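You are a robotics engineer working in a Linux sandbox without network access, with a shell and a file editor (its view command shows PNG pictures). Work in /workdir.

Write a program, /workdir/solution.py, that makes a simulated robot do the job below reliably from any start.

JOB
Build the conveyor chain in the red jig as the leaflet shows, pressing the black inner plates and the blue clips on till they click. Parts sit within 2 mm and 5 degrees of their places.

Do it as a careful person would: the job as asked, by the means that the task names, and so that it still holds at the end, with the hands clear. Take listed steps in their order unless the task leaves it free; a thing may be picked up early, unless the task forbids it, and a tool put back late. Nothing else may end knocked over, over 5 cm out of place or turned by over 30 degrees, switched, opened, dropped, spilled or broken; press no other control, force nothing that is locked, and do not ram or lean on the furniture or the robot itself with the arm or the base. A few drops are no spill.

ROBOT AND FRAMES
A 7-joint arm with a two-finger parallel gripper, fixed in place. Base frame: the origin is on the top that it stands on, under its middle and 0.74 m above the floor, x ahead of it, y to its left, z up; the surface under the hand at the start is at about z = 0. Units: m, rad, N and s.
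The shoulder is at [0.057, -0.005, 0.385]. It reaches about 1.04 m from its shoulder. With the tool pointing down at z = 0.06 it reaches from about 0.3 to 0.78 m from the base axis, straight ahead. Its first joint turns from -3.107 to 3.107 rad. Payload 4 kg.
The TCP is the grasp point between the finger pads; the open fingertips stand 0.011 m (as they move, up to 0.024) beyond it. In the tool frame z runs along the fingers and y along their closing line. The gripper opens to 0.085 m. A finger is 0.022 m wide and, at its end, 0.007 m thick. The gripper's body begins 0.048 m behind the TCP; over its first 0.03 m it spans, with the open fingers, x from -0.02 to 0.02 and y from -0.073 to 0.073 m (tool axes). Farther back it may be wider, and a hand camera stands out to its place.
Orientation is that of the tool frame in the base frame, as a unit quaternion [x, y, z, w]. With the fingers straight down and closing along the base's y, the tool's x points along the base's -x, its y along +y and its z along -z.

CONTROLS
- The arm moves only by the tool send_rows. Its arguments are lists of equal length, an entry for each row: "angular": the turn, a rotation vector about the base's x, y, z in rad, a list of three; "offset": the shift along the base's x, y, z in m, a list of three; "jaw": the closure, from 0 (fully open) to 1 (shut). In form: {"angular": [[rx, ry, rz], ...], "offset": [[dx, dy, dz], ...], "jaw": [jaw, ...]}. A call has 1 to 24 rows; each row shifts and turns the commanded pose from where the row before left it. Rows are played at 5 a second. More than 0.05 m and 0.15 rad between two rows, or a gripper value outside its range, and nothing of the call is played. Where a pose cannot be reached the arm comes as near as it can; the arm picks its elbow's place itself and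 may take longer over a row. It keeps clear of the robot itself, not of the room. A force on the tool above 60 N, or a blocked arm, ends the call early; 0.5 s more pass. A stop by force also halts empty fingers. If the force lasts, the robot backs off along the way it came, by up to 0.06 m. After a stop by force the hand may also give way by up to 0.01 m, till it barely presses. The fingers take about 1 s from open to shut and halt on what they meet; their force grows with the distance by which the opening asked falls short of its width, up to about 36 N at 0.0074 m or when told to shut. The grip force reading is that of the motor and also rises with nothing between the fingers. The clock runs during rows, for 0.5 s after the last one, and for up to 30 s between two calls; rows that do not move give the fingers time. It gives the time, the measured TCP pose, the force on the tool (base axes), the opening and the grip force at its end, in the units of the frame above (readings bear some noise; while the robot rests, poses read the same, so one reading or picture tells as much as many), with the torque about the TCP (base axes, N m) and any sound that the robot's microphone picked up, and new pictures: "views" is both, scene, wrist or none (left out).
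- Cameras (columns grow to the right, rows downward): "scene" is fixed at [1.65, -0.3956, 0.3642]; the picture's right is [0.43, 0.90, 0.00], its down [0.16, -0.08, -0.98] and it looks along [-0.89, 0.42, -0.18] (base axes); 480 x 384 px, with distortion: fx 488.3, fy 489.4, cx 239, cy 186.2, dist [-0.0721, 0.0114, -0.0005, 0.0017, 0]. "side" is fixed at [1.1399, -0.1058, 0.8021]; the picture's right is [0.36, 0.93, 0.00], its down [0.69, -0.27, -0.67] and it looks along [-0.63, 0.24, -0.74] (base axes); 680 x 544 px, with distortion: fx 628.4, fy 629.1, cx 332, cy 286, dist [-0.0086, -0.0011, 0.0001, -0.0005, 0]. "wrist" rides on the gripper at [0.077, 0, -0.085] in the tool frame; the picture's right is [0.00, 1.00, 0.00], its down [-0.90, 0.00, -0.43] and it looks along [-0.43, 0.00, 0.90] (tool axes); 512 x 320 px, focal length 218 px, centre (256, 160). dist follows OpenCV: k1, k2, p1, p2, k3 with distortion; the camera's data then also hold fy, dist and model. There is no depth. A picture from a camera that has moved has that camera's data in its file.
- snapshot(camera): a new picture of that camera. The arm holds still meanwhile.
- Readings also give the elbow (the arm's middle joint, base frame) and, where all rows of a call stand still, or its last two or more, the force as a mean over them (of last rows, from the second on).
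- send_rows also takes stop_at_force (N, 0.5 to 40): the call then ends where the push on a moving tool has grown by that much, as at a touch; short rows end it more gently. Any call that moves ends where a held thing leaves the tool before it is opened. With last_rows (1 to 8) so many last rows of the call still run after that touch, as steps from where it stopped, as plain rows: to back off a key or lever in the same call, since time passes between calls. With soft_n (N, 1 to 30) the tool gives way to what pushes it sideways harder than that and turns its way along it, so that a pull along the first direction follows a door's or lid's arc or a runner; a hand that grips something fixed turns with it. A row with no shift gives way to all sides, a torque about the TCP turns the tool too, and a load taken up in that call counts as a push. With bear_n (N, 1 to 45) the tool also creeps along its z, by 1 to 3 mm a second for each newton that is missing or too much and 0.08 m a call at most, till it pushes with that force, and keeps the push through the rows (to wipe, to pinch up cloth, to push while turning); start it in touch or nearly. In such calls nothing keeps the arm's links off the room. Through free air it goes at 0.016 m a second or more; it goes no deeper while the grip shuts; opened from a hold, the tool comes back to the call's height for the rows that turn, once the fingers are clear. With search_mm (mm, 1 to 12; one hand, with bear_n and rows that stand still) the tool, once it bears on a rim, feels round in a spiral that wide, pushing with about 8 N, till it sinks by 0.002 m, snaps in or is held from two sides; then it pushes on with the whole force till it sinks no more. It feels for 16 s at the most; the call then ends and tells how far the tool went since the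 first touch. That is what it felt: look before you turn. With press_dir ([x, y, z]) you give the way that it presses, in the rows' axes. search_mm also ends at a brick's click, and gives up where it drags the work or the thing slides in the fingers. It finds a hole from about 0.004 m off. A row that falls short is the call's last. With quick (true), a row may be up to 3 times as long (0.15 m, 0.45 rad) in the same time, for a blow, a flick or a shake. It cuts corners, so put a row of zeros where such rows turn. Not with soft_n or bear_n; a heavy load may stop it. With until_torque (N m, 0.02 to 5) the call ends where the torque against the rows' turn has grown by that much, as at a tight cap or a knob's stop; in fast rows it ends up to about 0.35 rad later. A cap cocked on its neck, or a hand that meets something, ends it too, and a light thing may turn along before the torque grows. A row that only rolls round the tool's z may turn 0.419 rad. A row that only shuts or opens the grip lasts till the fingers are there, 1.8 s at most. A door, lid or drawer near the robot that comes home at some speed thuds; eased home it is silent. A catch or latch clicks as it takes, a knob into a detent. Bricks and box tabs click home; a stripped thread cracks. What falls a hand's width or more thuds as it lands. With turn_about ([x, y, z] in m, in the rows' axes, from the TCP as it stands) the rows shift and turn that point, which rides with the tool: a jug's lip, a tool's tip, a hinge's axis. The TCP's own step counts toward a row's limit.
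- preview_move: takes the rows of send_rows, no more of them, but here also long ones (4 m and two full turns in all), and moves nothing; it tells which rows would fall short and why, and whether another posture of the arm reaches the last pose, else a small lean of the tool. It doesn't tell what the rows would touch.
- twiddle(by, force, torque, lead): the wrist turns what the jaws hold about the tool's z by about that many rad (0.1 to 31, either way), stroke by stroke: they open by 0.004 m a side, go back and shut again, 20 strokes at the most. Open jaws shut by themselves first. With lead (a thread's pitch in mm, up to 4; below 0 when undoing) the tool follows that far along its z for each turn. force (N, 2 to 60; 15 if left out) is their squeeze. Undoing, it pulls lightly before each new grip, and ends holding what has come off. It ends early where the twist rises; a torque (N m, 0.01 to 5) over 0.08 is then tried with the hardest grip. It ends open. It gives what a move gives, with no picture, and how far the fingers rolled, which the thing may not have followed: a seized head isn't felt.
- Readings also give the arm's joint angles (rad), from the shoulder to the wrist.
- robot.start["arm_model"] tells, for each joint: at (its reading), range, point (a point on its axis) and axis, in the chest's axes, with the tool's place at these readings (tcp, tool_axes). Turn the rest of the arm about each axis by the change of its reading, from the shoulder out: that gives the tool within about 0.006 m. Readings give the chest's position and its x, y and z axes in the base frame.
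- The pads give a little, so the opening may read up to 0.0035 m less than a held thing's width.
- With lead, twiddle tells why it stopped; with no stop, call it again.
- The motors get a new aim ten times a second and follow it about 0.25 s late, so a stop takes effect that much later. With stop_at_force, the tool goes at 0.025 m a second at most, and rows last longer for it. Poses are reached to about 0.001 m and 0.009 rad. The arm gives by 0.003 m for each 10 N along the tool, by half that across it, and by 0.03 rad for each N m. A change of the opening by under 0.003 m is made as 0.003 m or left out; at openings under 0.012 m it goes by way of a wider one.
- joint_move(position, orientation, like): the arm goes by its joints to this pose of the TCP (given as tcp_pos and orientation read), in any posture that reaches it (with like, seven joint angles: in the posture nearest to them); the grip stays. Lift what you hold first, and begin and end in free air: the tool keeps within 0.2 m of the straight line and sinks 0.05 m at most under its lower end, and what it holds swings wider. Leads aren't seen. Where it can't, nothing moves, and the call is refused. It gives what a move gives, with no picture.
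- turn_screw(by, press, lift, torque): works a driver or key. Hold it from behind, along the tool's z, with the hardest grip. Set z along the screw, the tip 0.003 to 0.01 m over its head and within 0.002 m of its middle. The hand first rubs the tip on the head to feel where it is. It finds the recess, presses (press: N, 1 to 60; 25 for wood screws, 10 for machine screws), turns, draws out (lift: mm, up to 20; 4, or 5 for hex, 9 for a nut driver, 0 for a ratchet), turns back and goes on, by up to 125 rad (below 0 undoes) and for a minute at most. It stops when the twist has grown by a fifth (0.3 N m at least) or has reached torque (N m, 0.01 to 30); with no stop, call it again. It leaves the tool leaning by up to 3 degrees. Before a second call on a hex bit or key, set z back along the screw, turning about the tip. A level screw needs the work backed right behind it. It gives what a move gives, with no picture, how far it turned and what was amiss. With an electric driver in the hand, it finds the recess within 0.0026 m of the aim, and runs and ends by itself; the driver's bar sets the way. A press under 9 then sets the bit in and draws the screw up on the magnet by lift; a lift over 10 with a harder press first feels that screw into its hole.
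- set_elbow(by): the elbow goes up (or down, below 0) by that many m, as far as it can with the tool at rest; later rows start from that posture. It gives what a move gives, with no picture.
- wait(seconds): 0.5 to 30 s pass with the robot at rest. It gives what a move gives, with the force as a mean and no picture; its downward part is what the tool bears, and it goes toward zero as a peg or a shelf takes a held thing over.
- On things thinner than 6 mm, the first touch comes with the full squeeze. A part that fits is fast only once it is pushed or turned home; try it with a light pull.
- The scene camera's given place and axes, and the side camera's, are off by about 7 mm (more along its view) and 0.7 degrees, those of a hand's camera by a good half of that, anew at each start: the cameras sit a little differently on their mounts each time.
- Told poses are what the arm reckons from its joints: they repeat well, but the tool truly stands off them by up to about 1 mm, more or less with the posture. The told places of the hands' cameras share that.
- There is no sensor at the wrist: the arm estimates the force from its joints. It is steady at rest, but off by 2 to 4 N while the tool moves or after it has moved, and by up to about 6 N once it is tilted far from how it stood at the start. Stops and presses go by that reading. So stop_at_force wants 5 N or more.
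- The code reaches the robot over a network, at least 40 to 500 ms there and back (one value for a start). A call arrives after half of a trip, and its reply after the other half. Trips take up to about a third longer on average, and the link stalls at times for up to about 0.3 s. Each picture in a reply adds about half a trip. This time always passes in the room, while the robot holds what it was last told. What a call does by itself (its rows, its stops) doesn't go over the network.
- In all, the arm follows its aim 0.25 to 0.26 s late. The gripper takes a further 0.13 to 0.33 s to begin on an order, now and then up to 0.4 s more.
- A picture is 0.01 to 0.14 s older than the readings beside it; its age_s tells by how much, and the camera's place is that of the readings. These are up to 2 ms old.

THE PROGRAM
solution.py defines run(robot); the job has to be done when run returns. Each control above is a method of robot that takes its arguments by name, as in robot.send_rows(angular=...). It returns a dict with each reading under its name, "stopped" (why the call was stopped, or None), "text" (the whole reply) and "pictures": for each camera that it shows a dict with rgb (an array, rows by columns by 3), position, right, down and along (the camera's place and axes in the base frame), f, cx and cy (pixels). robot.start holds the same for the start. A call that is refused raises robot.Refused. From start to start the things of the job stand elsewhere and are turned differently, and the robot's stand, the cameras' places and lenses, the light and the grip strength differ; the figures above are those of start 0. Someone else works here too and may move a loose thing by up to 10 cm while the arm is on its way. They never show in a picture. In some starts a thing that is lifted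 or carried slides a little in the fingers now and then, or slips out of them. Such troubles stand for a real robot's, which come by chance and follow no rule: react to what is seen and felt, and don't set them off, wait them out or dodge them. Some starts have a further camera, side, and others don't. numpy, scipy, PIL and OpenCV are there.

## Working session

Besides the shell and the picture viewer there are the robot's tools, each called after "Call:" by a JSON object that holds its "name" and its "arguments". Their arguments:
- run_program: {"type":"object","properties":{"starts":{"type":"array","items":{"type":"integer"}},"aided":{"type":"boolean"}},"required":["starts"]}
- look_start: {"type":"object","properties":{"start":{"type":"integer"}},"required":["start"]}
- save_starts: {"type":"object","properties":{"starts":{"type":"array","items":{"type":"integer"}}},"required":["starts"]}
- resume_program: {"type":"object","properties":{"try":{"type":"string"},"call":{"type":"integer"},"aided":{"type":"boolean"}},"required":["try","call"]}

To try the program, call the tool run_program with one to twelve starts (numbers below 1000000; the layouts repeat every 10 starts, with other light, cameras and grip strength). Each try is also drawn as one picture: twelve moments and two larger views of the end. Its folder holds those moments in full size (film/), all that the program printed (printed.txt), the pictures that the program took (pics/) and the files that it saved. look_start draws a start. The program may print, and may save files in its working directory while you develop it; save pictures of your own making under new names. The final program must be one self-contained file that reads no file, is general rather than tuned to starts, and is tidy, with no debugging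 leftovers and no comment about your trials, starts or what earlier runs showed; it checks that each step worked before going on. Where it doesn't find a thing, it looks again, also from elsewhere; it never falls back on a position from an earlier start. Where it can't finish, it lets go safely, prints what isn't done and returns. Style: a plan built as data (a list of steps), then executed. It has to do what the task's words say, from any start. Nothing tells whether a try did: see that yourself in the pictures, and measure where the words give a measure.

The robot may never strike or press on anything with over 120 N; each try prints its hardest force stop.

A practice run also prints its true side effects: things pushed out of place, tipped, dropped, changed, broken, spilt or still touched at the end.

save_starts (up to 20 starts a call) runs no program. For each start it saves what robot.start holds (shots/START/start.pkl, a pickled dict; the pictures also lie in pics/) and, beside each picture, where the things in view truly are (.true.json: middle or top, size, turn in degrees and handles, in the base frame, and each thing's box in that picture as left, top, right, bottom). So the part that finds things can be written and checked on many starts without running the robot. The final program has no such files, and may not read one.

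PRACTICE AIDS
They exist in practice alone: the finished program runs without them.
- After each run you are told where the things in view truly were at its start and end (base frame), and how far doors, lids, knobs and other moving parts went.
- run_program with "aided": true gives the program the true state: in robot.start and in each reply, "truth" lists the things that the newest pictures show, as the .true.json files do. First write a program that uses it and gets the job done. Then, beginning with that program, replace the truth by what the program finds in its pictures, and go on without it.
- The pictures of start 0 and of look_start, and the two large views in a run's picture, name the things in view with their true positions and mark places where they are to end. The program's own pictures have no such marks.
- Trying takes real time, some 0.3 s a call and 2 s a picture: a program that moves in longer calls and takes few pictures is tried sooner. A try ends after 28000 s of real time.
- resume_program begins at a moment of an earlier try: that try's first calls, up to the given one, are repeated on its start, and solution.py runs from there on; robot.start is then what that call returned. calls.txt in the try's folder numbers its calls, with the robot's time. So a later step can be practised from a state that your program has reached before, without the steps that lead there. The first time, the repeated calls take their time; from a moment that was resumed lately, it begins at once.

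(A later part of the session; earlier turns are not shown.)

View /workdir/tmp/a.png

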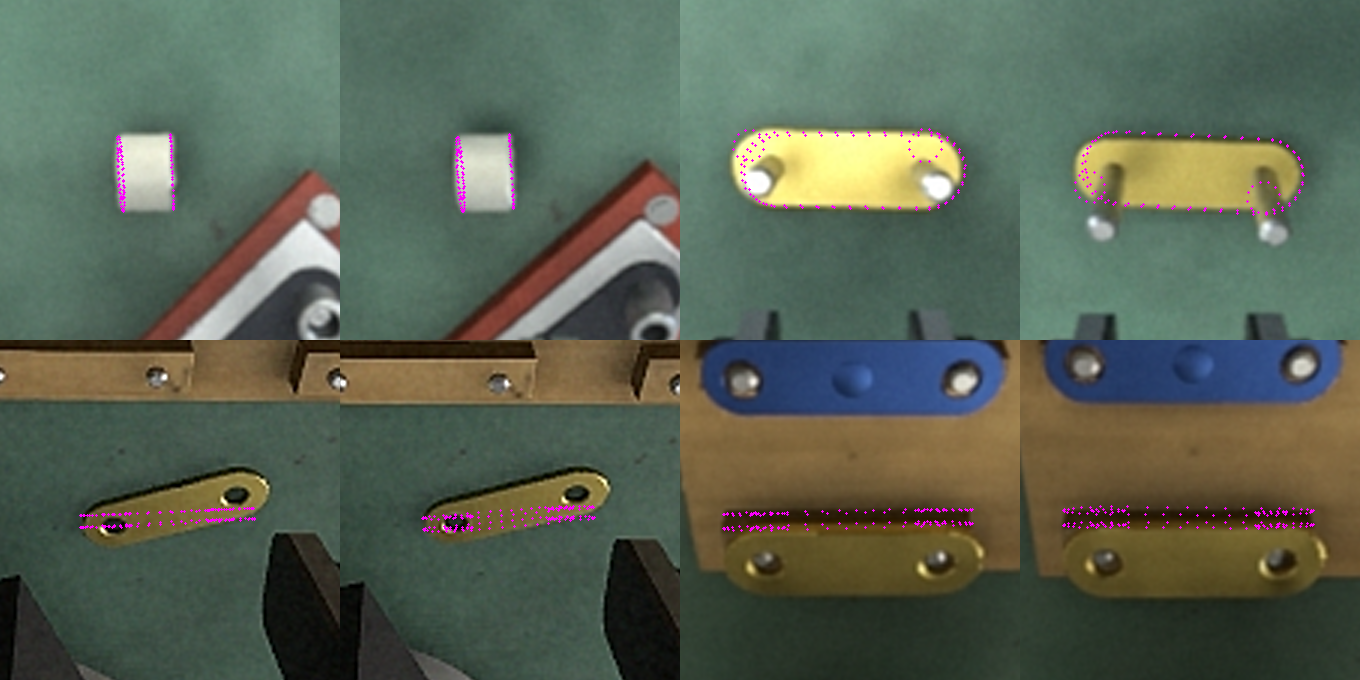

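```bash
cd /workdir && ls && wc -l src/*.py && cat build.sh
```

```text
__pycache__
build.sh
core.py
dev.py
devlog.py
dims.py
dims2.py
geo.py
mont.py
pics
runs
shots
solution.py
src
start0
tail_dev.py
tail_survey.py
tmp
xlib.py
  116 src/a_geometry.py
  184 src/b_arm.py
  235 src/c_vision.py
  262 src/d_things.py
  171 src/e_bench.py
  303 src/f_builder.py
 1271 total
#!/bin/sh
# dev: build core.py from src/*.py, and solution.py = core + optional tail
cd /workdir; cat src/[a-z]_*.py > core.py; cat core.py $1 > solution.py
```

```bash
cd /workdir && cat src/a_geometry.py src/b_arm.py
```

```text
"""Builds the conveyor chain in the red jig.

The wrist camera surveys the bench and is calibrated on the empty jig. The plan is a list of
steps, one for each part and each press. A part is found, gripped, measured in the fingers
against the jig, let down by touch and checked in a picture; a press has to be heard to snap.

Poses are 4 x 4 matrices in the base frame; lengths are in m, angles in rad, forces in N.
"""
from collections import namedtuple
from contextlib import suppress
from dataclasses import dataclass
from itertools import product

import cv2
import numpy as np
from scipy.optimize import least_squares
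from scipy.spatial.transform import Rotation

inv = np.linalg.inv


class Failure(Exception):
    """An action did not have the effect that it should have."""


# ---------------------------------------------------------------------------- frames

def shift(x=0.0, y=0.0, z=0.0):
    x, y, z = np.broadcast_arrays(x, y, z)
    pose = np.tile(np.eye(4), x.shape + (1, 1))
    pose[..., :3, 3] = np.stack([x, y, z], -1)
    return pose


def turn(axis, angle):
    i, j = {"x": (1, 2), "y": (2, 0), "z": (0, 1)}[axis]
    pose = np.tile(np.eye(4), np.shape(angle) + (1, 1))
    pose[..., i, i] = pose[..., j, j] = np.cos(angle)
    pose[..., j, i] = np.sin(angle)
    pose[..., i, j] = -np.sin(angle)
    return pose


def flat(x, y, yaw, z=0.0):
    """The pose of something that lies level."""
    return shift(x, y, z) @ turn("z", yaw)


def hand(yaw, pitch):
    """Fingers down, the camera on the side that yaw points to; pitch swings the fingers that way."""
    return turn("z", yaw) @ turn("x", np.pi) @ turn("y", pitch)


def nudge(step):
    """The pose made of three shifts and a rotation vector."""
    pose = shift(*step[:3])
    pose[:3, :3] = Rotation.from_rotvec(step[3:6]).as_matrix()
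    return pose


def offset(pose):
    """The inverse of nudge."""
    return np.r_[pose[:3, 3], Rotation.from_matrix(pose[:3, :3]).as_rotvec()]


def carry(pose, points):
    """Points given in the frame of a pose (or of each of many), in the frame around it."""
    return points @ np.swapaxes(pose[..., :3, :3], -1, -2) + pose[..., None, :3, 3]


def place_of(pose):
    return pose[..., :3, 3]


def yaw_of(pose):
    return np.arctan2(-pose[..., 0, 1], pose[..., 1, 1])


def apart(a, b):
    """The level distance between two poses."""
    return np.linalg.norm(a[..., :2, 3] - b[..., :2, 3], axis=-1)


def wrap(angle, period=2 * np.pi):
    return (angle + period / 2) % period - period / 2


def ramp(value, zero, one):
    return np.clip((value - zero) / (one - zero), 0.0, 1.0)


def grid(*axes):
    """All combinations of the values on the axes, as one flat array for each axis."""
    return [a.ravel() for a in np.meshgrid(*axes, indexing="ij")]


class Box:
    """An obstacle, given by its extent along the axes of a pose."""

    def __init__(self, x, y, z, pose=np.eye(4)):
        low, high = np.array([x, y, z], float).T
        self.half = (high - low) / 2
        self.into = inv(pose @ shift(*(high + low) / 2))

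    def distance(self, points):
        beyond = np.abs(points @ self.into[:3, :3].T + self.into[:3, 3]) - self.half
        return np.linalg.norm(np.maximum(beyond, 0), axis=-1)

    def hides(self, eye, points):
        """Whether the lines from the eye to the points run through the box."""
        start = self.into[:3, :3] @ eye + self.into[:3, 3]
        along = (points - eye) @ self.into[:3, :3].T + 1e-12
        a, b = (-self.half - start) / along, (self.half - start) / along
        return np.maximum(np.minimum(a, b).max(-1), 0) < np.minimum(np.maximum(a, b).min(-1), 1)


# ---------------------------------------------------------------------------- the robot

SHOULDER = np.array([0.06, 0.0, 0.385])
UPPER_ARM, FOREARM, WRIST_TO_TCP = 0.4208, 0.3143, 0.3095
JOINT_LOW = np.array([-3.05, -2.19, -3.05, 0.04, -3.05, -2.04, -3.05])
JOINT_HIGH = np.array([1.8, 2.19, 3.05, 2.53, 3.05, 2.04, 3.05])    # the post bounds the first
OPEN = 0.0852
GIVE = 0.0005                                               # how far the arm yields for each newton
LENS = np.array([0.077, 0.0, -0.0855])                      # the camera in the tool frame
GAZE = np.array([-0.3, 0.0, 0.954])                         # its line of sight past the fingers
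STAND = [
    Box((-0.085, 0.123), (-0.133, 0.213), (0.07, 0.10)),    # the shelf that bears the arm
    Box((-0.10, 0.10), (-0.10, 0.10), (0.0, 0.07)),         # its foot
    Box((0.01, 0.11), (-0.05, 0.05), (0.10, 0.44)),         # the arm's first link
    Box((-0.09, -0.015), (0.135, 0.205), (0.10, 1.2)),      # the post on the shelf
]


def fingertip(gap):
    """How far the fingertips stand beyond the TCP at an opening."""
    return np.sqrt(0.05715 ** 2 - (gap / 2 - 0.0057) ** 2) - 0.033


def hand_balls(gap):
    """The fingers and the rest of the hand, each as balls (x, y, z, radius) in the tool frame."""
    tip, half = fingertip(gap), gap / 2
    fingers, body = [], []
    for side, x in product((-1, 1), (-0.007, 0.0, 0.007)):
        fingers += [(x, side * (half + r), tip - back, r)
                    for back, r in ((0.004, 0.004), (0.012, 0.004), (0.021, 0.005), (0.033, 0.008))]
    for side in (-1, 1):
        body += [(0, side * (half + 0.012), tip - 0.054, 0.019),
                 (0, side * 0.052, -0.07, 0.022), (0, side * 0.02, -0.07, 0.022),
                 (0.078, side * 0.014, -0.095, 0.022), (0.06, side * 0.022, -0.15, 0.028),
                 (-0.036, side * 0.012, -0.09, 0.024), (-0.036, side * 0.012, -0.115, 0.024)]
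    body += [(0.045, 0, -0.10, 0.022)] + [(0, 0, -z, 0.048) for z in np.arange(0.12, 0.33, 0.04)]
    return np.array(fingers), np.array(body)


def clearance(poses, balls, boxes):
    """For each pose of the tool, the least distance between the balls and the boxes."""
    centres = carry(poses, balls[:, :3])
    return np.min([(box.distance(centres) - balls[:, 3]).min(-1) for box in boxes], axis=0)


def strain(joints):
    """Grows as the joints come near their limits, and is endless beyond them."""
    room = np.minimum(joints - JOINT_LOW, JOINT_HIGH - joints)
    wanted = np.array([0.3, 0.3, 0.3, 0.35, 1.2, 0.4, 1.2])
    cost = (np.maximum(1 - room / wanted, 0) ** 2).sum(-1) * 4
    return np.where((room > 0.07).all(-1), cost, np.inf)


def postures(poses):
    """For each pose of the tool, the easiest joint angles and their cost (endless out of reach)."""
    swivel, flip = grid(np.linspace(-0.6, 0.6, 7), (1.0, -1.0))
    poses = poses[..., None, :, :]
    reach = place_of(poses) - WRIST_TO_TCP * poses[..., :3, 2] - SHOULDER
    span = np.linalg.norm(reach, axis=-1, keepdims=True)
    out = reach / span
    up = np.array([0, 0, 1.0]) - out * out[..., 2:]
    up /= np.linalg.norm(up, axis=-1, keepdims=True)
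    ahead = np.clip((span ** 2 + UPPER_ARM ** 2 - FOREARM ** 2) / (2 * span), -UPPER_ARM, UPPER_ARM)
    aside = np.cos(swivel)[:, None] * up + np.sin(swivel)[:, None] * np.cross(up, out)
    elbow = ahead * out + np.sqrt(UPPER_ARM ** 2 - ahead ** 2) * aside
    q1 = np.arctan2(elbow[..., 1], elbow[..., 0])
    q2 = np.arccos(np.clip(elbow[..., 2] / UPPER_ARM, -1, 1))
    frame = turn("z", q1) @ turn("y", q2)
    forearm = np.einsum("...ji,...j->...i", frame[..., :3, :3], reach - elbow)
    q3 = -np.arctan2(forearm[..., 1], forearm[..., 0])
    q4 = np.arctan2(np.hypot(forearm[..., 0], forearm[..., 1]), forearm[..., 2])
    frame = frame @ turn("z", -q3) @ turn("y", q4)
    wrist = np.swapaxes(frame, -1, -2) @ poses @ turn("z", np.pi)
    q5 = -np.arctan2(flip * wrist[..., 1, 2], flip * wrist[..., 0, 2])
    q6 = flip * np.arccos(np.clip(wrist[..., 2, 2], -1, 1))
    q7 = -np.arctan2(flip * wrist[..., 2, 1], -flip * wrist[..., 2, 0])
    joints = np.stack([q1, q2, q3, q4, q5, q6, q7], -1)
    cost = strain(joints) + swivel ** 2 + 0.1 * q5 ** 2 + 0.05 * q7 ** 2
    best = cost.argmin(-1)[..., None]
    return np.take_along_axis(joints, best[..., None], -2)[..., 0, :], cost.min(-1)


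def bearing(poses):
    """The direction in which poses lie from the shoulder."""
    return np.arctan2(poses[..., 1, 3] - SHOULDER[1], poses[..., 0, 3] - SHOULDER[0])


def heading(poses):
    """The yaw of the hand, within half a turn of its bearing so that the wrist never winds up."""
    return bearing(poses) + wrap(yaw_of(poses @ turn("x", np.pi)) - bearing(poses))


def line(start, end, step=0.03):
    """Poses along a straight move, a row apart."""
    first, last = heading(start), heading(end)
    leans = turn("z", -first) @ start, turn("z", -last) @ end
    tilt = Rotation.from_matrix(leans[1][:3, :3] @ leans[0][:3, :3].T).as_rotvec()
    way = place_of(end) - place_of(start)
    count = max(1, np.linalg.norm(way) / step, np.hypot(last - first, np.linalg.norm(tilt)) / 0.12)
    share = np.linspace(0, 1, int(np.ceil(count)) + 1)[1:]
    poses = turn("z", first + share * (last - first))
    poses[:, :3, :3] @= Rotation.from_rotvec(share[:, None] * tilt).as_matrix() @ leans[0][:3, :3]
    poses[:, :3, 3] = place_of(start) + share[:, None] * way
    return poses


def lines(corners):
    return np.concatenate([line(a, b) for a, b in zip(corners, corners[1:])])


class Arm:
    """Sends poses to the robot as rows, and keeps track of the pose that it has been told."""

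    def __init__(self, robot):
        self.robot = robot
        self.reply = robot.start
        self.aim = self.pose
        self.opening = OPEN
        self.snaps = 0

    @property
    def pose(self):
        pose = shift(*self.reply["tcp_pos"])
        pose[:3, :3] = Rotation.from_quat(self.reply["orientation"]).as_matrix()
        return pose

    @property
    def gap(self):
        return self.reply["finger_gap"]

    def rows(self, poses):
        before = np.concatenate([self.aim[None], poses[:-1]])
        turns = Rotation.from_matrix(poses[:, :3, :3] @ np.swapaxes(before[:, :3, :3], 1, 2))
        return dict(angular=turns.as_rotvec().round(6).tolist(),
                    offset=(place_of(poses) - place_of(before)).round(6).tolist(),
                    jaw=[float(ramp(self.opening, OPEN, 0.0002))] * len(poses))

    def send(self, poses, **options):
        self.reply = self.robot.send_rows(**self.rows(poses), **options)
        self.aim = poses[-1]
        self.snaps += "snap" in str(self.reply.get("heard"))

    def follow(self, poses, rest=1, views="none"):
        """Moves through free air. Anything that ends the move early is a failure."""
        poses = np.concatenate([poses] + [poses[-1:]] * rest)
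        for first in range(0, len(poses), 24):
            self.send(poses[first:first + 24], views=views if first + 24 >= len(poses) else "none")
            miss = offset(inv(self.aim) @ self.pose)
            if self.reply["stopped"] or np.abs(miss[:3]).max() > 0.008 or np.abs(miss[3:]).max() > 0.05:
                self.aim = self.pose
                raise Failure(self.reply["stopped"] or "the arm fell short of its aim")
        scatter = np.array([0.0005] * 3 + [0.003] * 3)      # what goes beyond this is drift of the aim
        self.aim = self.aim @ nudge(miss - np.clip(miss / 2, -scatter, scatter))

    def move(self, pose, step=0.03, **options):
        self.follow(line(self.aim, pose, step), **options)

    def feel(self, pose, force):
        """Moves straight toward a pose until the tool touches something. Tells whether it did."""
        start, way = self.aim, place_of(pose) - place_of(self.aim)
        length = np.linalg.norm(way)
        self.send(line(start, pose, max(0.003, length / 23)), stop_at_force=force)
        if self.reply["stopped"]:
            self.aim = shift(*way * (way @ (place_of(self.pose) - place_of(start))) / length ** 2) @ start
        return bool(self.reply["stopped"])

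    def feel_round(self, force, radius):
        """Bears down and feels round in a spiral for a hole."""
        self.send(np.array([self.aim] * 2), bear_n=force, search_mm=1000 * radius, press_dir=[0, 0, -1])
        self.aim = self.pose if self.reply["stopped"] else shift(z=-force * GIVE) @ self.pose

    def set_fingers(self, opening):
        self.opening = min(opening, OPEN)
        self.send(np.array([self.aim] * 3))

    def swing(self, pose):
        """Goes to a pose by the joints, and so takes on the easiest posture for it."""
        self.reply = self.robot.joint_move(
            position=place_of(pose).tolist(),
            orientation=Rotation.from_matrix(pose[:3, :3]).as_quat().tolist(),
            like=postures(pose)[0].tolist())
        self.aim = self.pose if self.reply["stopped"] else pose
```

```bash
cd /workdir && cat src/c_vision.py
```

```text
# ---------------------------------------------------------------------------- pictures

ALWAYS, FACING, AVERTED = 0, 1, -1


def camera_pose(picture):
    axes = np.stack([picture["right"], picture["down"], picture["along"]], 1)
    pose = shift(*picture["position"])
    pose[:3, :3] = Rotation.from_matrix(axes).as_matrix()
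    return pose


def sample(image, pixels):
    """The values of an image at sub-pixel places; zero outside of it."""
    places = np.clip(pixels, -5, 5000).reshape(-1, 2).astype(np.float32)
    padded = np.resize(places, (len(places) // 1024 + 1, 1024, 2))
    values = cv2.remap(image, padded, None, cv2.INTER_LINEAR).reshape((-1,) + image.shape[2:])
    return values[:len(places)].reshape(pixels.shape[:-1] + image.shape[2:])


class View:
    """A picture of the wrist camera, with its colours judged against the green of the table."""

    def __init__(self, picture, tool, gap, green=None):
        self.told = self.pose = camera_pose(picture)
        self.tool, self.gap = tool, gap
        self.focal = picture["f"]
        self.centre = np.array([picture["cx"], picture["cy"]]) - 0.5
        smooth = cv2.GaussianBlur(picture["rgb"].astype(np.float32), (0, 0), 0.6)
        logs = np.log(smooth + 6)
        tones = np.dstack([logs.mean(2), logs[..., 0] - logs[..., 1], logs[..., 2] - logs[..., 1]])
        lit = tones[tones[..., 0] > 3.7]
        if green is None:
            green = np.median(lit[lit[:, 1] < np.percentile(lit[:, 1], 20)], axis=0)
        table = lit[(np.abs(lit - green)[:, 1:] < 0.07).all(1)]
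        self.green = np.median(table, axis=0) if len(table) > 5000 else green
        self.image = picture["rgb"].astype(np.float32) / np.exp(self.green[0])
        self.colours = self.classify(*np.moveaxis(tones - self.green, 2, 0), ramp(smooth[..., 1], 225, 245))
        self.clear = np.ones(tones.shape[:2], np.float32)

    @staticmethod
    def classify(light, red, blue, glare):
        table = ramp(np.hypot(red, blue), 0.16, 0.09)
        weight = cv2.GaussianBlur(table, (0, 0), 12) + 0.01
        light = light - cv2.GaussianBlur(table * light, (0, 0), 12) / weight
        grey = (1 - table) * ramp(red, 0.48, 0.38) * ramp(blue, -0.16, -0.08) * ramp(blue, 0.5, 0.35)
        warm = ramp(blue, -0.1, -0.2)
        yellow = warm * ramp(red + blue, 0.11, 0.04)
        wood = (warm - yellow) * ramp(red, 0.75, 0.62)
        return dict(table=table, other=1 - table, ground=np.maximum(table, wood), wood=wood, grey=grey,
                    black=grey * ramp(light, 0.3, 0.15), white=grey * ramp(light, 0.05, 0.3),
                    dim=ramp(light, 0.4, 0.1), yellow=np.maximum(yellow, glare), blue=ramp(blue, 0.3, 0.45),
                    red=ramp(red, 0.5, 0.75) * ramp(blue, -0.3, -0.15))

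    @property
    def eye(self):
        return place_of(self.pose)

    def pixels(self, points):
        """Where points of the camera's own frame show."""
        return self.centre + self.focal * points[..., :2] / np.maximum(points[..., 2:], 1e-3)

    def rays(self, pixels):
        return np.c_[(pixels - self.centre) / self.focal, np.ones(len(pixels))] @ self.pose[:3, :3].T

    def on_level(self, pixels, z):
        """The points at a height that show at these pixels."""
        rays = self.rays(pixels)
        return self.eye + rays * (self.eye[2] - z) / np.maximum(-rays[:, 2:], 1e-3)

    def screen(self, boxes, margin=0.004):
        """Marks what the boxes and the hand itself hide."""
        tip, boxes = fingertip(self.gap) + margin, list(boxes)
        boxes.append(Box((-0.02, 0.018), (-0.08, 0.08), (-0.07, -0.05), self.tool))
        for side in (self.tool, self.tool @ turn("z", np.pi)):
            inner, wide = self.gap / 2 - margin, 0.011 + margin
            boxes.append(Box((-wide, wide), (inner, inner + 0.014 + 2 * margin), (-0.05, tip), side))
            boxes.append(Box((-0.02, 0.02), (inner + 0.008, 0.08), (-0.05, tip - 0.044), side))
        height, width = self.clear.shape
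        rows, columns = grid(np.arange(0.5, height, 2), np.arange(0.5, width, 2))
        ends = self.on_level(np.c_[columns, rows], 0.0)
        hidden = np.any([box.hides(self.eye, ends) for box in boxes], axis=0)
        self.clear = cv2.resize(np.float32(~hidden).reshape(height // 2, -1), (width, height))

    def sees(self, points):
        return sample(self.clear, self.pixels(carry(inv(self.pose), points))) > 0.99


def match(views, pattern, poses):
    """How well a pattern of (colour, points) is met at each pose, and how much of it is in sight."""
    score, sight = 1.0, 1.0
    for colour, points in pattern:
        found, seen = 0.0, 0.0
        for view in views:
            pixels = view.pixels(carry(np.float32(inv(view.pose) @ poses), np.float32(points)))
            clear = sample(view.clear, pixels)
            found = found + (sample(view.colours[colour], pixels) * clear).mean(-1)
            seen = seen + clear.mean(-1)
        score, sight = score * found / (seen + 0.02), np.minimum(sight, seen)
    return score, sight


def best_match(views, pattern, poses, step, rounds=3):
    """The best of some level poses, improved in ever finer steps (m, rad), and its score."""
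    if not len(poses):
        return None, 0.0
    for scale in 0.5 ** np.arange(rounds + 1):
        score, sight = match(views, pattern, poses)
        score = score * ramp(sight, 0.3, 0.7)
        best = poses[score.argmax()]
        around = (-1, -0.5, 0, 0.5, 1)
        x, y, yaw = grid(around, around, around)
        poses = best @ flat(x * step[0] * scale, y * step[0] * scale, yaw * step[1] * scale)
    return best, score.max()


def likeness(views, skin, hull, poses):
    """How well a body explains the pictures at each pose, whichever way up that has it.

    skin has, for each colour, rows of a point and its normal (zero: shows from all sides). Just
    outside of the hull's points, the first colour is expected to end.
    """
    found, seen, around = 0.0, 0.0, 0.0
    directions = circle(1.0, count=16)[:, :2]
    for view in views:
        frames = np.float32(inv(view.pose) @ poses)
        distance = np.linalg.norm(place_of(frames), axis=1, keepdims=True)
        to_eye = -np.einsum("nij,ni->nj", frames[:, :3, :3], place_of(frames)) / distance
        for colour, rows in skin:
            pixels = view.pixels(carry(frames, np.float32(rows[:, :3])))
            facing = np.where(rows[:, 3:].any(1), ramp(to_eye @ rows[:, 3:].T, 0.1, 0.6), 1.0)
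            weight = facing * sample(view.clear, pixels)
            found = found + (weight * sample(view.colours[colour], pixels)).sum(1)
            seen = seen + (0.9 * weight + 0.1 * facing).sum(1)
        pixels = view.pixels(carry(frames, np.float32(hull)))
        pixels = np.take_along_axis(pixels, (pixels @ directions.T).argmax(1)[..., None], 1)
        pixels = pixels + directions * 0.0015 * view.focal / distance[..., None]
        around = around + sample(view.colours[skin[0][0]] * view.clear, pixels).mean(1) / len(views)
    return (found / seen) ** 2 * (1 - around)


def climb(merit, poses, spread, rounds=12):
    """Improves the best of some poses by ever smaller random steps; gives the best and its merit."""
    random = np.random.default_rng(0)
    poses = poses[np.argsort(-merit(poses))[:40]]
    for scale in np.geomspace(1, 0.08, rounds):
        steps = random.normal(size=(50, 6)) * spread * scale
        tries = poses[:, None] @ np.array([np.eye(4)] + [nudge(step) for step in steps])
        scores = merit(tries.reshape(-1, 4, 4)).reshape(len(poses), -1)
        poses = tries[np.arange(len(poses)), scores.argmax(1)]
    return poses[scores.max(1).argmax()], scores.max()


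def spots(view, colour, z, spacing):
    """Poses on the table, about a spacing apart, over which a picture has a colour at a height."""
    rows, columns = np.nonzero(view.colours[colour] * view.clear > 0.5)
    points = view.on_level(np.c_[columns, rows], z)
    points = points[np.linalg.norm(points - view.eye, axis=1) < 2.2 * view.eye[2]]
    cells = np.unique(np.round(points[:, 0] / spacing) + 1j * np.round(points[:, 1] / spacing))
    return shift(cells.real * spacing, cells.imag * spacing)


def edge_offsets(image, pixels, normals, window):
    """How far along its normal the nearest clear edge lies from each pixel, and its strength."""
    steps = np.arange(-2 * window - 1, 2 * window + 1.1, 0.5)
    across = pixels[:, None] + steps[:, None] * normals[:, None]
    along = normals[:, None, ::-1] * (1, -1)
    profile = np.atleast_3d(np.mean([sample(image, across + k * along) for k in (-0.8, 0, 0.8)], axis=0))
    slope = np.linalg.norm(profile[:, 3:] + profile[:, 2:-1] - profile[:, 1:-2] - profile[:, :-3], axis=2) / 2
    steps = steps[2:-3] + 0.25
    left, middle, right = slope[:, :-2], slope[:, 1:-1], slope[:, 2:]
    merit = ((middle >= left) & (middle > right)) * np.sqrt(middle) * np.exp(-0.5 * (steps / window) ** 2)
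    at = np.arange(len(pixels)), merit.argmax(1)
    between = 0.25 * (left[at] - right[at]) / np.minimum(left[at] - 2 * middle[at] + right[at], -1e-6)
    return steps[at[1]] + np.clip(between, -0.5, 0.5), middle[at] * (merit[at] > 0)


def fit_edges(view, edges, pose, spread, windows=(3, 2, 1.5, 1, 1), colour=None, first=None):
    """Fits a model's edges to a picture, or to the patches of one colour in it.

    edges has a row (x, y, z, normal x, normal y, when it shows) for each point of a level rim. The
    pose is expected to be right within a spread (three shifts, three turns); the fit begins at
    first, if given. Returns the fitted pose and the share of its points that lie on an edge.
    """
    image = view.image if colour is None else view.colours[colour]
    normals = np.c_[edges[:, 3:5], np.zeros(len(edges))]
    seen, spread = inv(view.pose) @ pose, np.maximum(spread, 1e-6)
    state = np.zeros(6) if first is None else offset(inv(pose) @ first) / spread

    def project(points, values):
        return view.pixels(carry(seen @ nudge(values * spread), points))

    for window in windows:
        eye = place_of(inv(seen @ nudge(state * spread)))
        facing = ((eye - edges[:, :3]) * normals).sum(1)
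        shown = (facing * edges[:, 5] >= 0) & (sample(view.clear, project(edges[:, :3], state)) > 0.99)
        if shown.sum() < 8:
            return pose, 0.0
        points = edges[shown, :3]
        pixels = project(points, state)
        across = (project(points + 1e-4 * np.cross((0, 0, 1), normals[shown]), state) - pixels)[:, ::-1] * (1, -1)
        across /= np.linalg.norm(across, axis=1, keepdims=True) + 1e-12
        miss, strength = edge_offsets(image, pixels, across, window)
        trust = ramp(strength, 0.03, 0.15)
        slopes = np.stack([((project(points, state + 0.01 * e) - pixels) * across).sum(1) / 0.01
                           for e in np.eye(6)], 1)
        change = np.zeros(6)
        for slack in (2.0, 1.0, 0.6, 0.4, 0.4):
            weight = trust / (1 + ((slopes @ change - miss) / (slack * window)) ** 2) / (0.8 * window) ** 2
            change = np.linalg.solve(slopes.T @ (weight[:, None] * slopes) + np.eye(6),
                                     slopes.T @ (weight * miss) - state)
        state = state + change
    on_edge = (np.abs(slopes @ change - miss) < 0.8) * trust
    return pose @ nudge(state * spread), on_edge.sum() / (len(on_edge) + 5)


def calibrate(views, fits, points):
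    """From a level thing as fitted in pictures from many sides: its pose, and the camera's true
    pose in its told frame."""
    start = flat(*place_of(fits[0])[:2], yaw_of(fits[0]))
    spread = np.r_[0.01, 0.01, 0.05, 0.0003, [0.004] * 3, [0.008] * 3, [0.0004] * 3 * len(views)]
    shown = [points[view.sees(carry(fit, points))] for view, fit in zip(views, fits)]
    found = [view.pixels(carry(inv(view.pose) @ fit, p)) for view, fit, p in zip(views, fits, shown)]

    def misses(state):
        x = state * spread
        poses = [inv(view.told @ nudge(x[4:10])) @ shift(*slack) @ start @ flat(*x[:4])
                 for view, slack in zip(views, x[10:].reshape(-1, 3))]
        return np.concatenate([state] + [(view.pixels(carry(pose, p)) - pixels).ravel() / 1.5
                                         for view, pose, p, pixels in zip(views, poses, shown, found)])

    x = least_squares(misses, np.zeros(len(spread)), diff_step=1e-3).x * spread
    return start @ flat(*x[:4]), nudge(x[4:10])
```

```bash
cd /workdir && cat src/d_things.py
```

```text
# ---------------------------------------------------------------------------- the things

def circle(radius, x=0.0, count=20):
    """An outline as rows of (x, y, normal x, normal y)."""
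    angle = (np.arange(count) + 0.5) * 2 * np.pi / count
    normal = np.c_[np.cos(angle), np.sin(angle)]
    return np.c_[radius * normal + (x, 0), normal]


def rectangle(long, wide, x=0.0, step=0.004):
    sides = []
    for sign in (-1, 1):
        sides += [(x + a, sign * wide, 0, sign) for a in np.arange(0.003 - long, long - 0.002, step)]
        sides += [(x + sign * long, a, sign, 0) for a in np.arange(0.003 - wide, wide - 0.002, step / 2)]
    return np.array(sides)


def stadium(radius, count=28):
    ends = circle(radius, count=count)
    ends[:, 0] += PITCH / 2 * np.sign(ends[:, 2])
    along = np.linspace(-0.022, 0.022, count // 3)
    return np.r_[ends, [(x, side * radius, 0, side) for x in along for side in (-1, 1)]]


def pair(radius, count=20):
    return np.r_[circle(radius, -PITCH / 2, count), circle(radius, PITCH / 2, count)]


def hollow(outline):
    return outline * (1, 1, -1, -1)


def at_height(outline, z):
    return np.c_[outline[:, :2], np.full(len(outline), z)]


def rim(outline, z, when=ALWAYS):
    return np.c_[at_height(outline, z), outline[:, 2:], np.full(len(outline), when)]


def wall(outline, low, high):
    """The edges of an upright wall that stand out against what is behind it."""
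    return np.r_[rim(outline, low, FACING), rim(outline, high, AVERTED)]


def patch(xs, ys, z):
    x, y = grid(xs, ys)
    return np.c_[x, y, np.full(len(x), z)]


PITCH = 0.05
JIG_TOP, STEEL_TOP, CHAIN_TOP = 0.012, 0.0168, 0.052
JIG_OUTLINE = wall(rectangle(0.155, 0.03), 0.0, JIG_TOP)
JIG_EDGES = np.r_[JIG_OUTLINE, rim(rectangle(0.1423, 0.022), STEEL_TOP, AVERTED)]
POCKET_EDGES = np.concatenate([rim(hollow(rectangle(0.0385, 0.0137, x)), STEEL_TOP, AVERTED)
                               for x in (-PITCH, PITCH)])
JIG_PATTERN = [
    ("red", at_height(rectangle(0.149, 0.0265, step=0.016), JIG_TOP)),
    ("red", patch((-0.08, -0.05, -0.02, 0.02, 0.05, 0.08), (-0.006, 0.006), JIG_TOP)),
    ("grey", patch((-0.135, -0.115, -0.097, 0.0, 0.097, 0.115, 0.135), (-0.012, 0.012), STEEL_TOP)),
    ("table", at_height(rectangle(0.167, 0.042, step=0.025), 0.006)),
]

CARD_SLOPE = turn("x", np.radians(60))
CARD_PATTERN = [
    ("other", carry(CARD_SLOPE, patch(np.linspace(-0.2, 0.2, 9), (0.008, 0.06, 0.15), 0))),
    ("other", carry(CARD_SLOPE, patch((-0.2, 0.2), np.linspace(0.01, 0.15, 6), 0))),
    ("table", patch(np.linspace(-0.2, 0.2, 9), (-0.008,), 0)),
    ("table", carry(CARD_SLOPE, patch((-0.224, 0.224), np.linspace(0.01, 0.15, 6), 0))),
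]

BOARD_HALF, BOARD_TOP, RAIL_TOP = 0.1, 0.006, 0.018
BOARD_PATTERN = [
    ("other", at_height(rectangle(0.094, 0.094, step=0.03), BOARD_TOP)),
    ("wood", patch(np.linspace(-0.085, 0.085, 6), np.linspace(-0.085, 0.085, 6), BOARD_TOP)),
    ("table", at_height(rectangle(0.107, 0.107, step=0.03), 0.003)),
]

# A grip: the place along the part, the turn of the closing line from across the part (None: any),
# the width between the pads, the height of the fingertips over the part's underside, and a cost.
Grip = namedtuple("Grip", "x closing width tips cost")
LENGTHWISE = np.pi / 2


@dataclass(eq=False)
class Kind:
    """A kind of part. Its frame has x along it and z up from the middle of its underside."""
    name: str
    long: float         # half of its length and width
    wide: float
    high: float
    seat: float         # the height of its underside in the jig, before any press
    play: float         # this near its seat, it is surely on its posts
    pattern: list       # its colours from above, its colours from all sides, and its edges
    skin: list
    edges: np.ndarray
    grips: list

    def surroundings(self, colour):
        """The pattern of the part standing free on something of a colour."""
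        outline = circle(0.021, count=12) if self.long == self.wide else stadium(self.wide + 0.005, 12)
        return self.pattern + [(colour, at_height(outline, min(self.high / 2, 0.004)))]


def plate_face(radius, z):
    return np.r_[patch((-0.013, 0.0, 0.013), (-0.6 * radius, 0.0, 0.6 * radius), z),
                 patch((-PITCH / 2, PITCH / 2), (-0.8 * radius, 0.8 * radius), z),
                 patch((-PITCH / 2 - 0.8 * radius, PITCH / 2 + 0.8 * radius), (0.0,), z)]


def facing(points, normals=(0, 0, 0)):
    return np.c_[points, np.broadcast_to(normals, points.shape)]


def plate_skin(radius, z):
    return facing(np.r_[at_height(stadium(radius - 0.001, 16), z), patch((-0.012, 0.0, 0.012), (0.0,), z)])


def link(name, colour, post, high, seat, play, top_edges):
    pattern = [(colour, plate_face(0.0125, 0.004)), ("other", at_height(pair(0.8 * post, 6), high))]
    posts = np.concatenate([at_height(pair(0.7 * post, 4), z) for z in (0.6 * high, high - 0.002)])
    skin = [(colour, plate_skin(0.0125, 0.002)), ("other", facing(posts))]
    edges = np.r_[wall(stadium(0.0125), 0, 0.004), top_edges]
    grips = [Grip(0.0, LENGTHWISE, PITCH + 2 * post, 0.007, 0.0)]
    grips += [Grip(x, None, 2 * post, 0.007, 1.0) for x in (-PITCH / 2, PITCH / 2)]
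    return Kind(name, 0.0375, 0.0125, high, seat, play, pattern, skin, edges, grips)


def roller(radius, high, seat, play):
    pattern = [("white", at_height(circle(0.0095, count=10), high)), ("dim", at_height(circle(0.003, count=5), high))]
    ring, bore, side = circle(0.0097, count=12), circle(0.004, count=6), circle(radius - 0.0007, count=14)
    ends = ((0.0, (0, 0, -1)), (high, (0, 0, 1)))
    skin = [("white", np.concatenate([facing(at_height(ring, z), normal) for z, normal in ends])),
            ("dim", np.concatenate([facing(at_height(bore, z), normal) for z, normal in ends])),
            ("grey", np.concatenate([facing(at_height(side, z), at_height(side[:, 2:], 0)) for z in (0.001, high - 0.001)]))]
    edges = np.r_[wall(circle(radius, count=36), 0, high), rim(hollow(circle(0.0078, count=28)), high)]
    return Kind("roller", radius, radius, high, seat, play, pattern, skin, edges, [Grip(0.0, None, 2 * radius, 0.003, 0.0)])


def plate(name, colour, radius, hole, high, seat, play):
    edges = np.r_[wall(stadium(radius), 0, high), wall(hollow(pair(hole, 14)), 0, high)]
    grips = [Grip(0.0, 0.0, 2 * radius, -high, 0.0), Grip(0.0, LENGTHWISE, PITCH + 2 * radius, -0.0045, 8.0)]
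    return Kind(name, PITCH / 2 + radius, radius, high, seat, play, [(colour, plate_face(radius, high))],
                [(colour, plate_skin(radius, high / 2))], edges, grips)


PIN_LINK = link("pin link", "yellow", 0.0045, 0.04, JIG_TOP, 0.002, rim(pair(0.0045, 12), 0.0385, AVERTED))
BUSH_LINK = link("bush link", "black", 0.0075, 0.024, 0.016, 0.008,
                 np.r_[rim(pair(0.0073), 0.0238, AVERTED), rim(hollow(pair(0.0048, 14)), 0.024)])
ROLLER = roller(0.0115, 0.016, 0.02, 0.008)
INNER_PLATE = plate("inner plate", "black", 0.0125, 0.0076, 0.004, 0.0375, 0.0016)
OUTER_PLATE = plate("outer plate", "yellow", 0.0125, 0.0047, 0.004, 0.0403, 0.006)
CLIP = plate("clip", "blue", 0.0095, 0.0047, 0.002, 0.0467, 0.0016)
LOOSE_KINDS, BOARD_KINDS = (PIN_LINK, BUSH_LINK, ROLLER), (INNER_PLATE, OUTER_PLATE, CLIP)


@dataclass(eq=False)
class Part:
    kind: Kind
    pose: np.ndarray

    @property
    def centre(self):
        return place_of(self.pose @ shift(z=self.kind.high / 2))

    @property
    def box(self):
        kind = self.kind
        return Box((-kind.long, kind.long), (-kind.wide, kind.wide), (0, kind.high), self.pose)

    @property
    def balls(self):
        outline = rectangle(self.kind.long - 0.002, self.kind.wide - 0.002, step=0.02)
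        points = carry(self.pose, np.r_[at_height(outline, 0.002), at_height(outline, self.kind.high - 0.002)])
        return np.c_[points, np.full(len(points), 0.002)]


def spun(poses, yaws):
    return (poses[:, None] @ turn("z", yaws)).reshape(-1, 4, 4)


def find_jig(view):
    """The pose of the empty jig, or None."""
    poses = spots(view, "grey", STEEL_TOP, 0.008)
    poses = poses[match([view], [("red", at_height(circle(0.027), JIG_TOP))], poses)[0] > 0.15]
    pose, score = best_match([view], JIG_PATTERN, spun(poses, np.arange(0, np.pi, 0.06)), (0.008, 0.06))
    return pose if score > 0.2 else None


def fit_empty_jig(view, pose):
    """The jig's pose as one picture has it, even if the camera isn't yet calibrated; or None."""
    spread = (0.01, 0.01, 0.008, 0.012, 0.012, 0.03)
    rough, _ = fit_edges(view, JIG_OUTLINE, pose, spread, (12, 8, 5, 3), "table")
    pose, share = fit_edges(view, np.r_[JIG_EDGES, POCKET_EDGES], pose, spread, (2, 1.5, 1, 1), first=rough)
    return pose if share > 0.8 else None


def find_card(views, jig):
    """The pose of the lower edge of the leaflet, which stands beside the jig; or None."""
    side, x, y, yaw = grid((0, np.pi), np.arange(-0.24, 0.25, 0.02), np.arange(0.13, 0.42, 0.015),
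                           np.arange(-0.48, 0.5, 0.08))
    pose, score = best_match(views, CARD_PATTERN, jig @ turn("z", side) @ flat(x, y, yaw), (0.02, 0.08))
    return pose if score > 0.5 else None


def find_board(views):
    """The pose of the wooden board that the plates lie on, or None."""
    poses = np.concatenate([spots(view, "wood", BOARD_TOP, 0.01) for view in views])
    poses = poses[match(views, [("table", at_height(circle(0.15), 0))], poses)[0] > 0.4]
    pose, score = best_match(views, BOARD_PATTERN, spun(poses, np.arange(0, np.pi / 2, 0.08)), (0.01, 0.08))
    return pose if score > 0.35 else None


def find_parts(view, kind, z, ground, allowed):
    """The parts of a kind that a picture shows standing at a height, each with its merit."""
    pattern = kind.surroundings(ground)
    colour, face = pattern[0]
    poses = shift(z=z) @ spots(view, "other" if kind is ROLLER else colour, z + face[0, 2], 0.003)
    poses = poses[allowed(place_of(poses))]
    ring = [(ground, at_height(circle(kind.wide + 0.012, count=12), face[0, 2]))]
    poses = poses[match([view], ring, poses)[0] > 0.25]
    poses = spun(poses, np.zeros(1) if kind is ROLLER else np.arange(0, np.pi, 0.2))
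    score, sight = match([view], pattern, poses)
    likely = (score > 0.3) & (sight > 0.5)
    poses, score, found = poses[likely], score[likely], []
    while len(poses):
        rough, value = best_match([view], pattern, poses[[score.argmax()]], (0.003, 0.2), rounds=2)
        spread = (0.003, 0.003, 0.0005, 0, 0, 0.1 * (kind is not ROLLER))
        pose, share = fit_edges(view, kind.edges, rough, spread, (2, 1.5, 1, 1))
        if value > 0.42 and share > 0.45 and match([view], pattern, pose)[1] > 0.75:
            found.append((value * share * np.sqrt(kind.long), Part(kind, pose)))
        others = apart(poses, rough) > kind.long + 0.005
        others[score.argmax()] = False
        poses, score = poses[others], score[others]
    return found


def find_fallen(views, kind, place, taken):
    """A part that lies anyhow near a place, clear of the boxes that other things take up; or None."""
    span = np.arange(-0.12, 0.121, 0.004)
    points = np.stack(grid(place[0] + span, place[1] + span, np.arange(0.002, 0.06, 0.004)), 1)
    poses = shift(*points[np.min([box.distance(points) for box in taken], axis=0) > 0].T)
    score, sight = match(views, [(kind.skin[0][0], np.zeros((1, 3)))], poses)
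    poses = poses[(score > 0.6) & (sight > 0)]
    if not len(poses):
        return None
    poses = np.resize(np.random.default_rng(0).permutation(poses), (30000, 4, 4))
    poses[:, :3, :3] = Rotation.random(len(poses), 0).as_matrix()
    middle = shift(z=-kind.skin[0][1][:, 2].mean())

    def merit(poses):
        free = np.min([box.distance(place_of(poses)) for box in taken], axis=0) > 0
        return likeness(views, kind.skin, kind.edges[::2, :3], poses @ middle) * free

    pose, score = climb(merit, poses, np.array([0.004] * 3 + [0.3] * 3))
    if pose[2, 2] < 0 and kind not in (PIN_LINK, BUSH_LINK):
        pose = pose @ turn("x", np.pi)
    if kind is ROLLER:
        pose = pose @ turn("z", np.arctan2(pose[2, 1], pose[2, 0]))
    return Part(kind, pose @ middle), score
```

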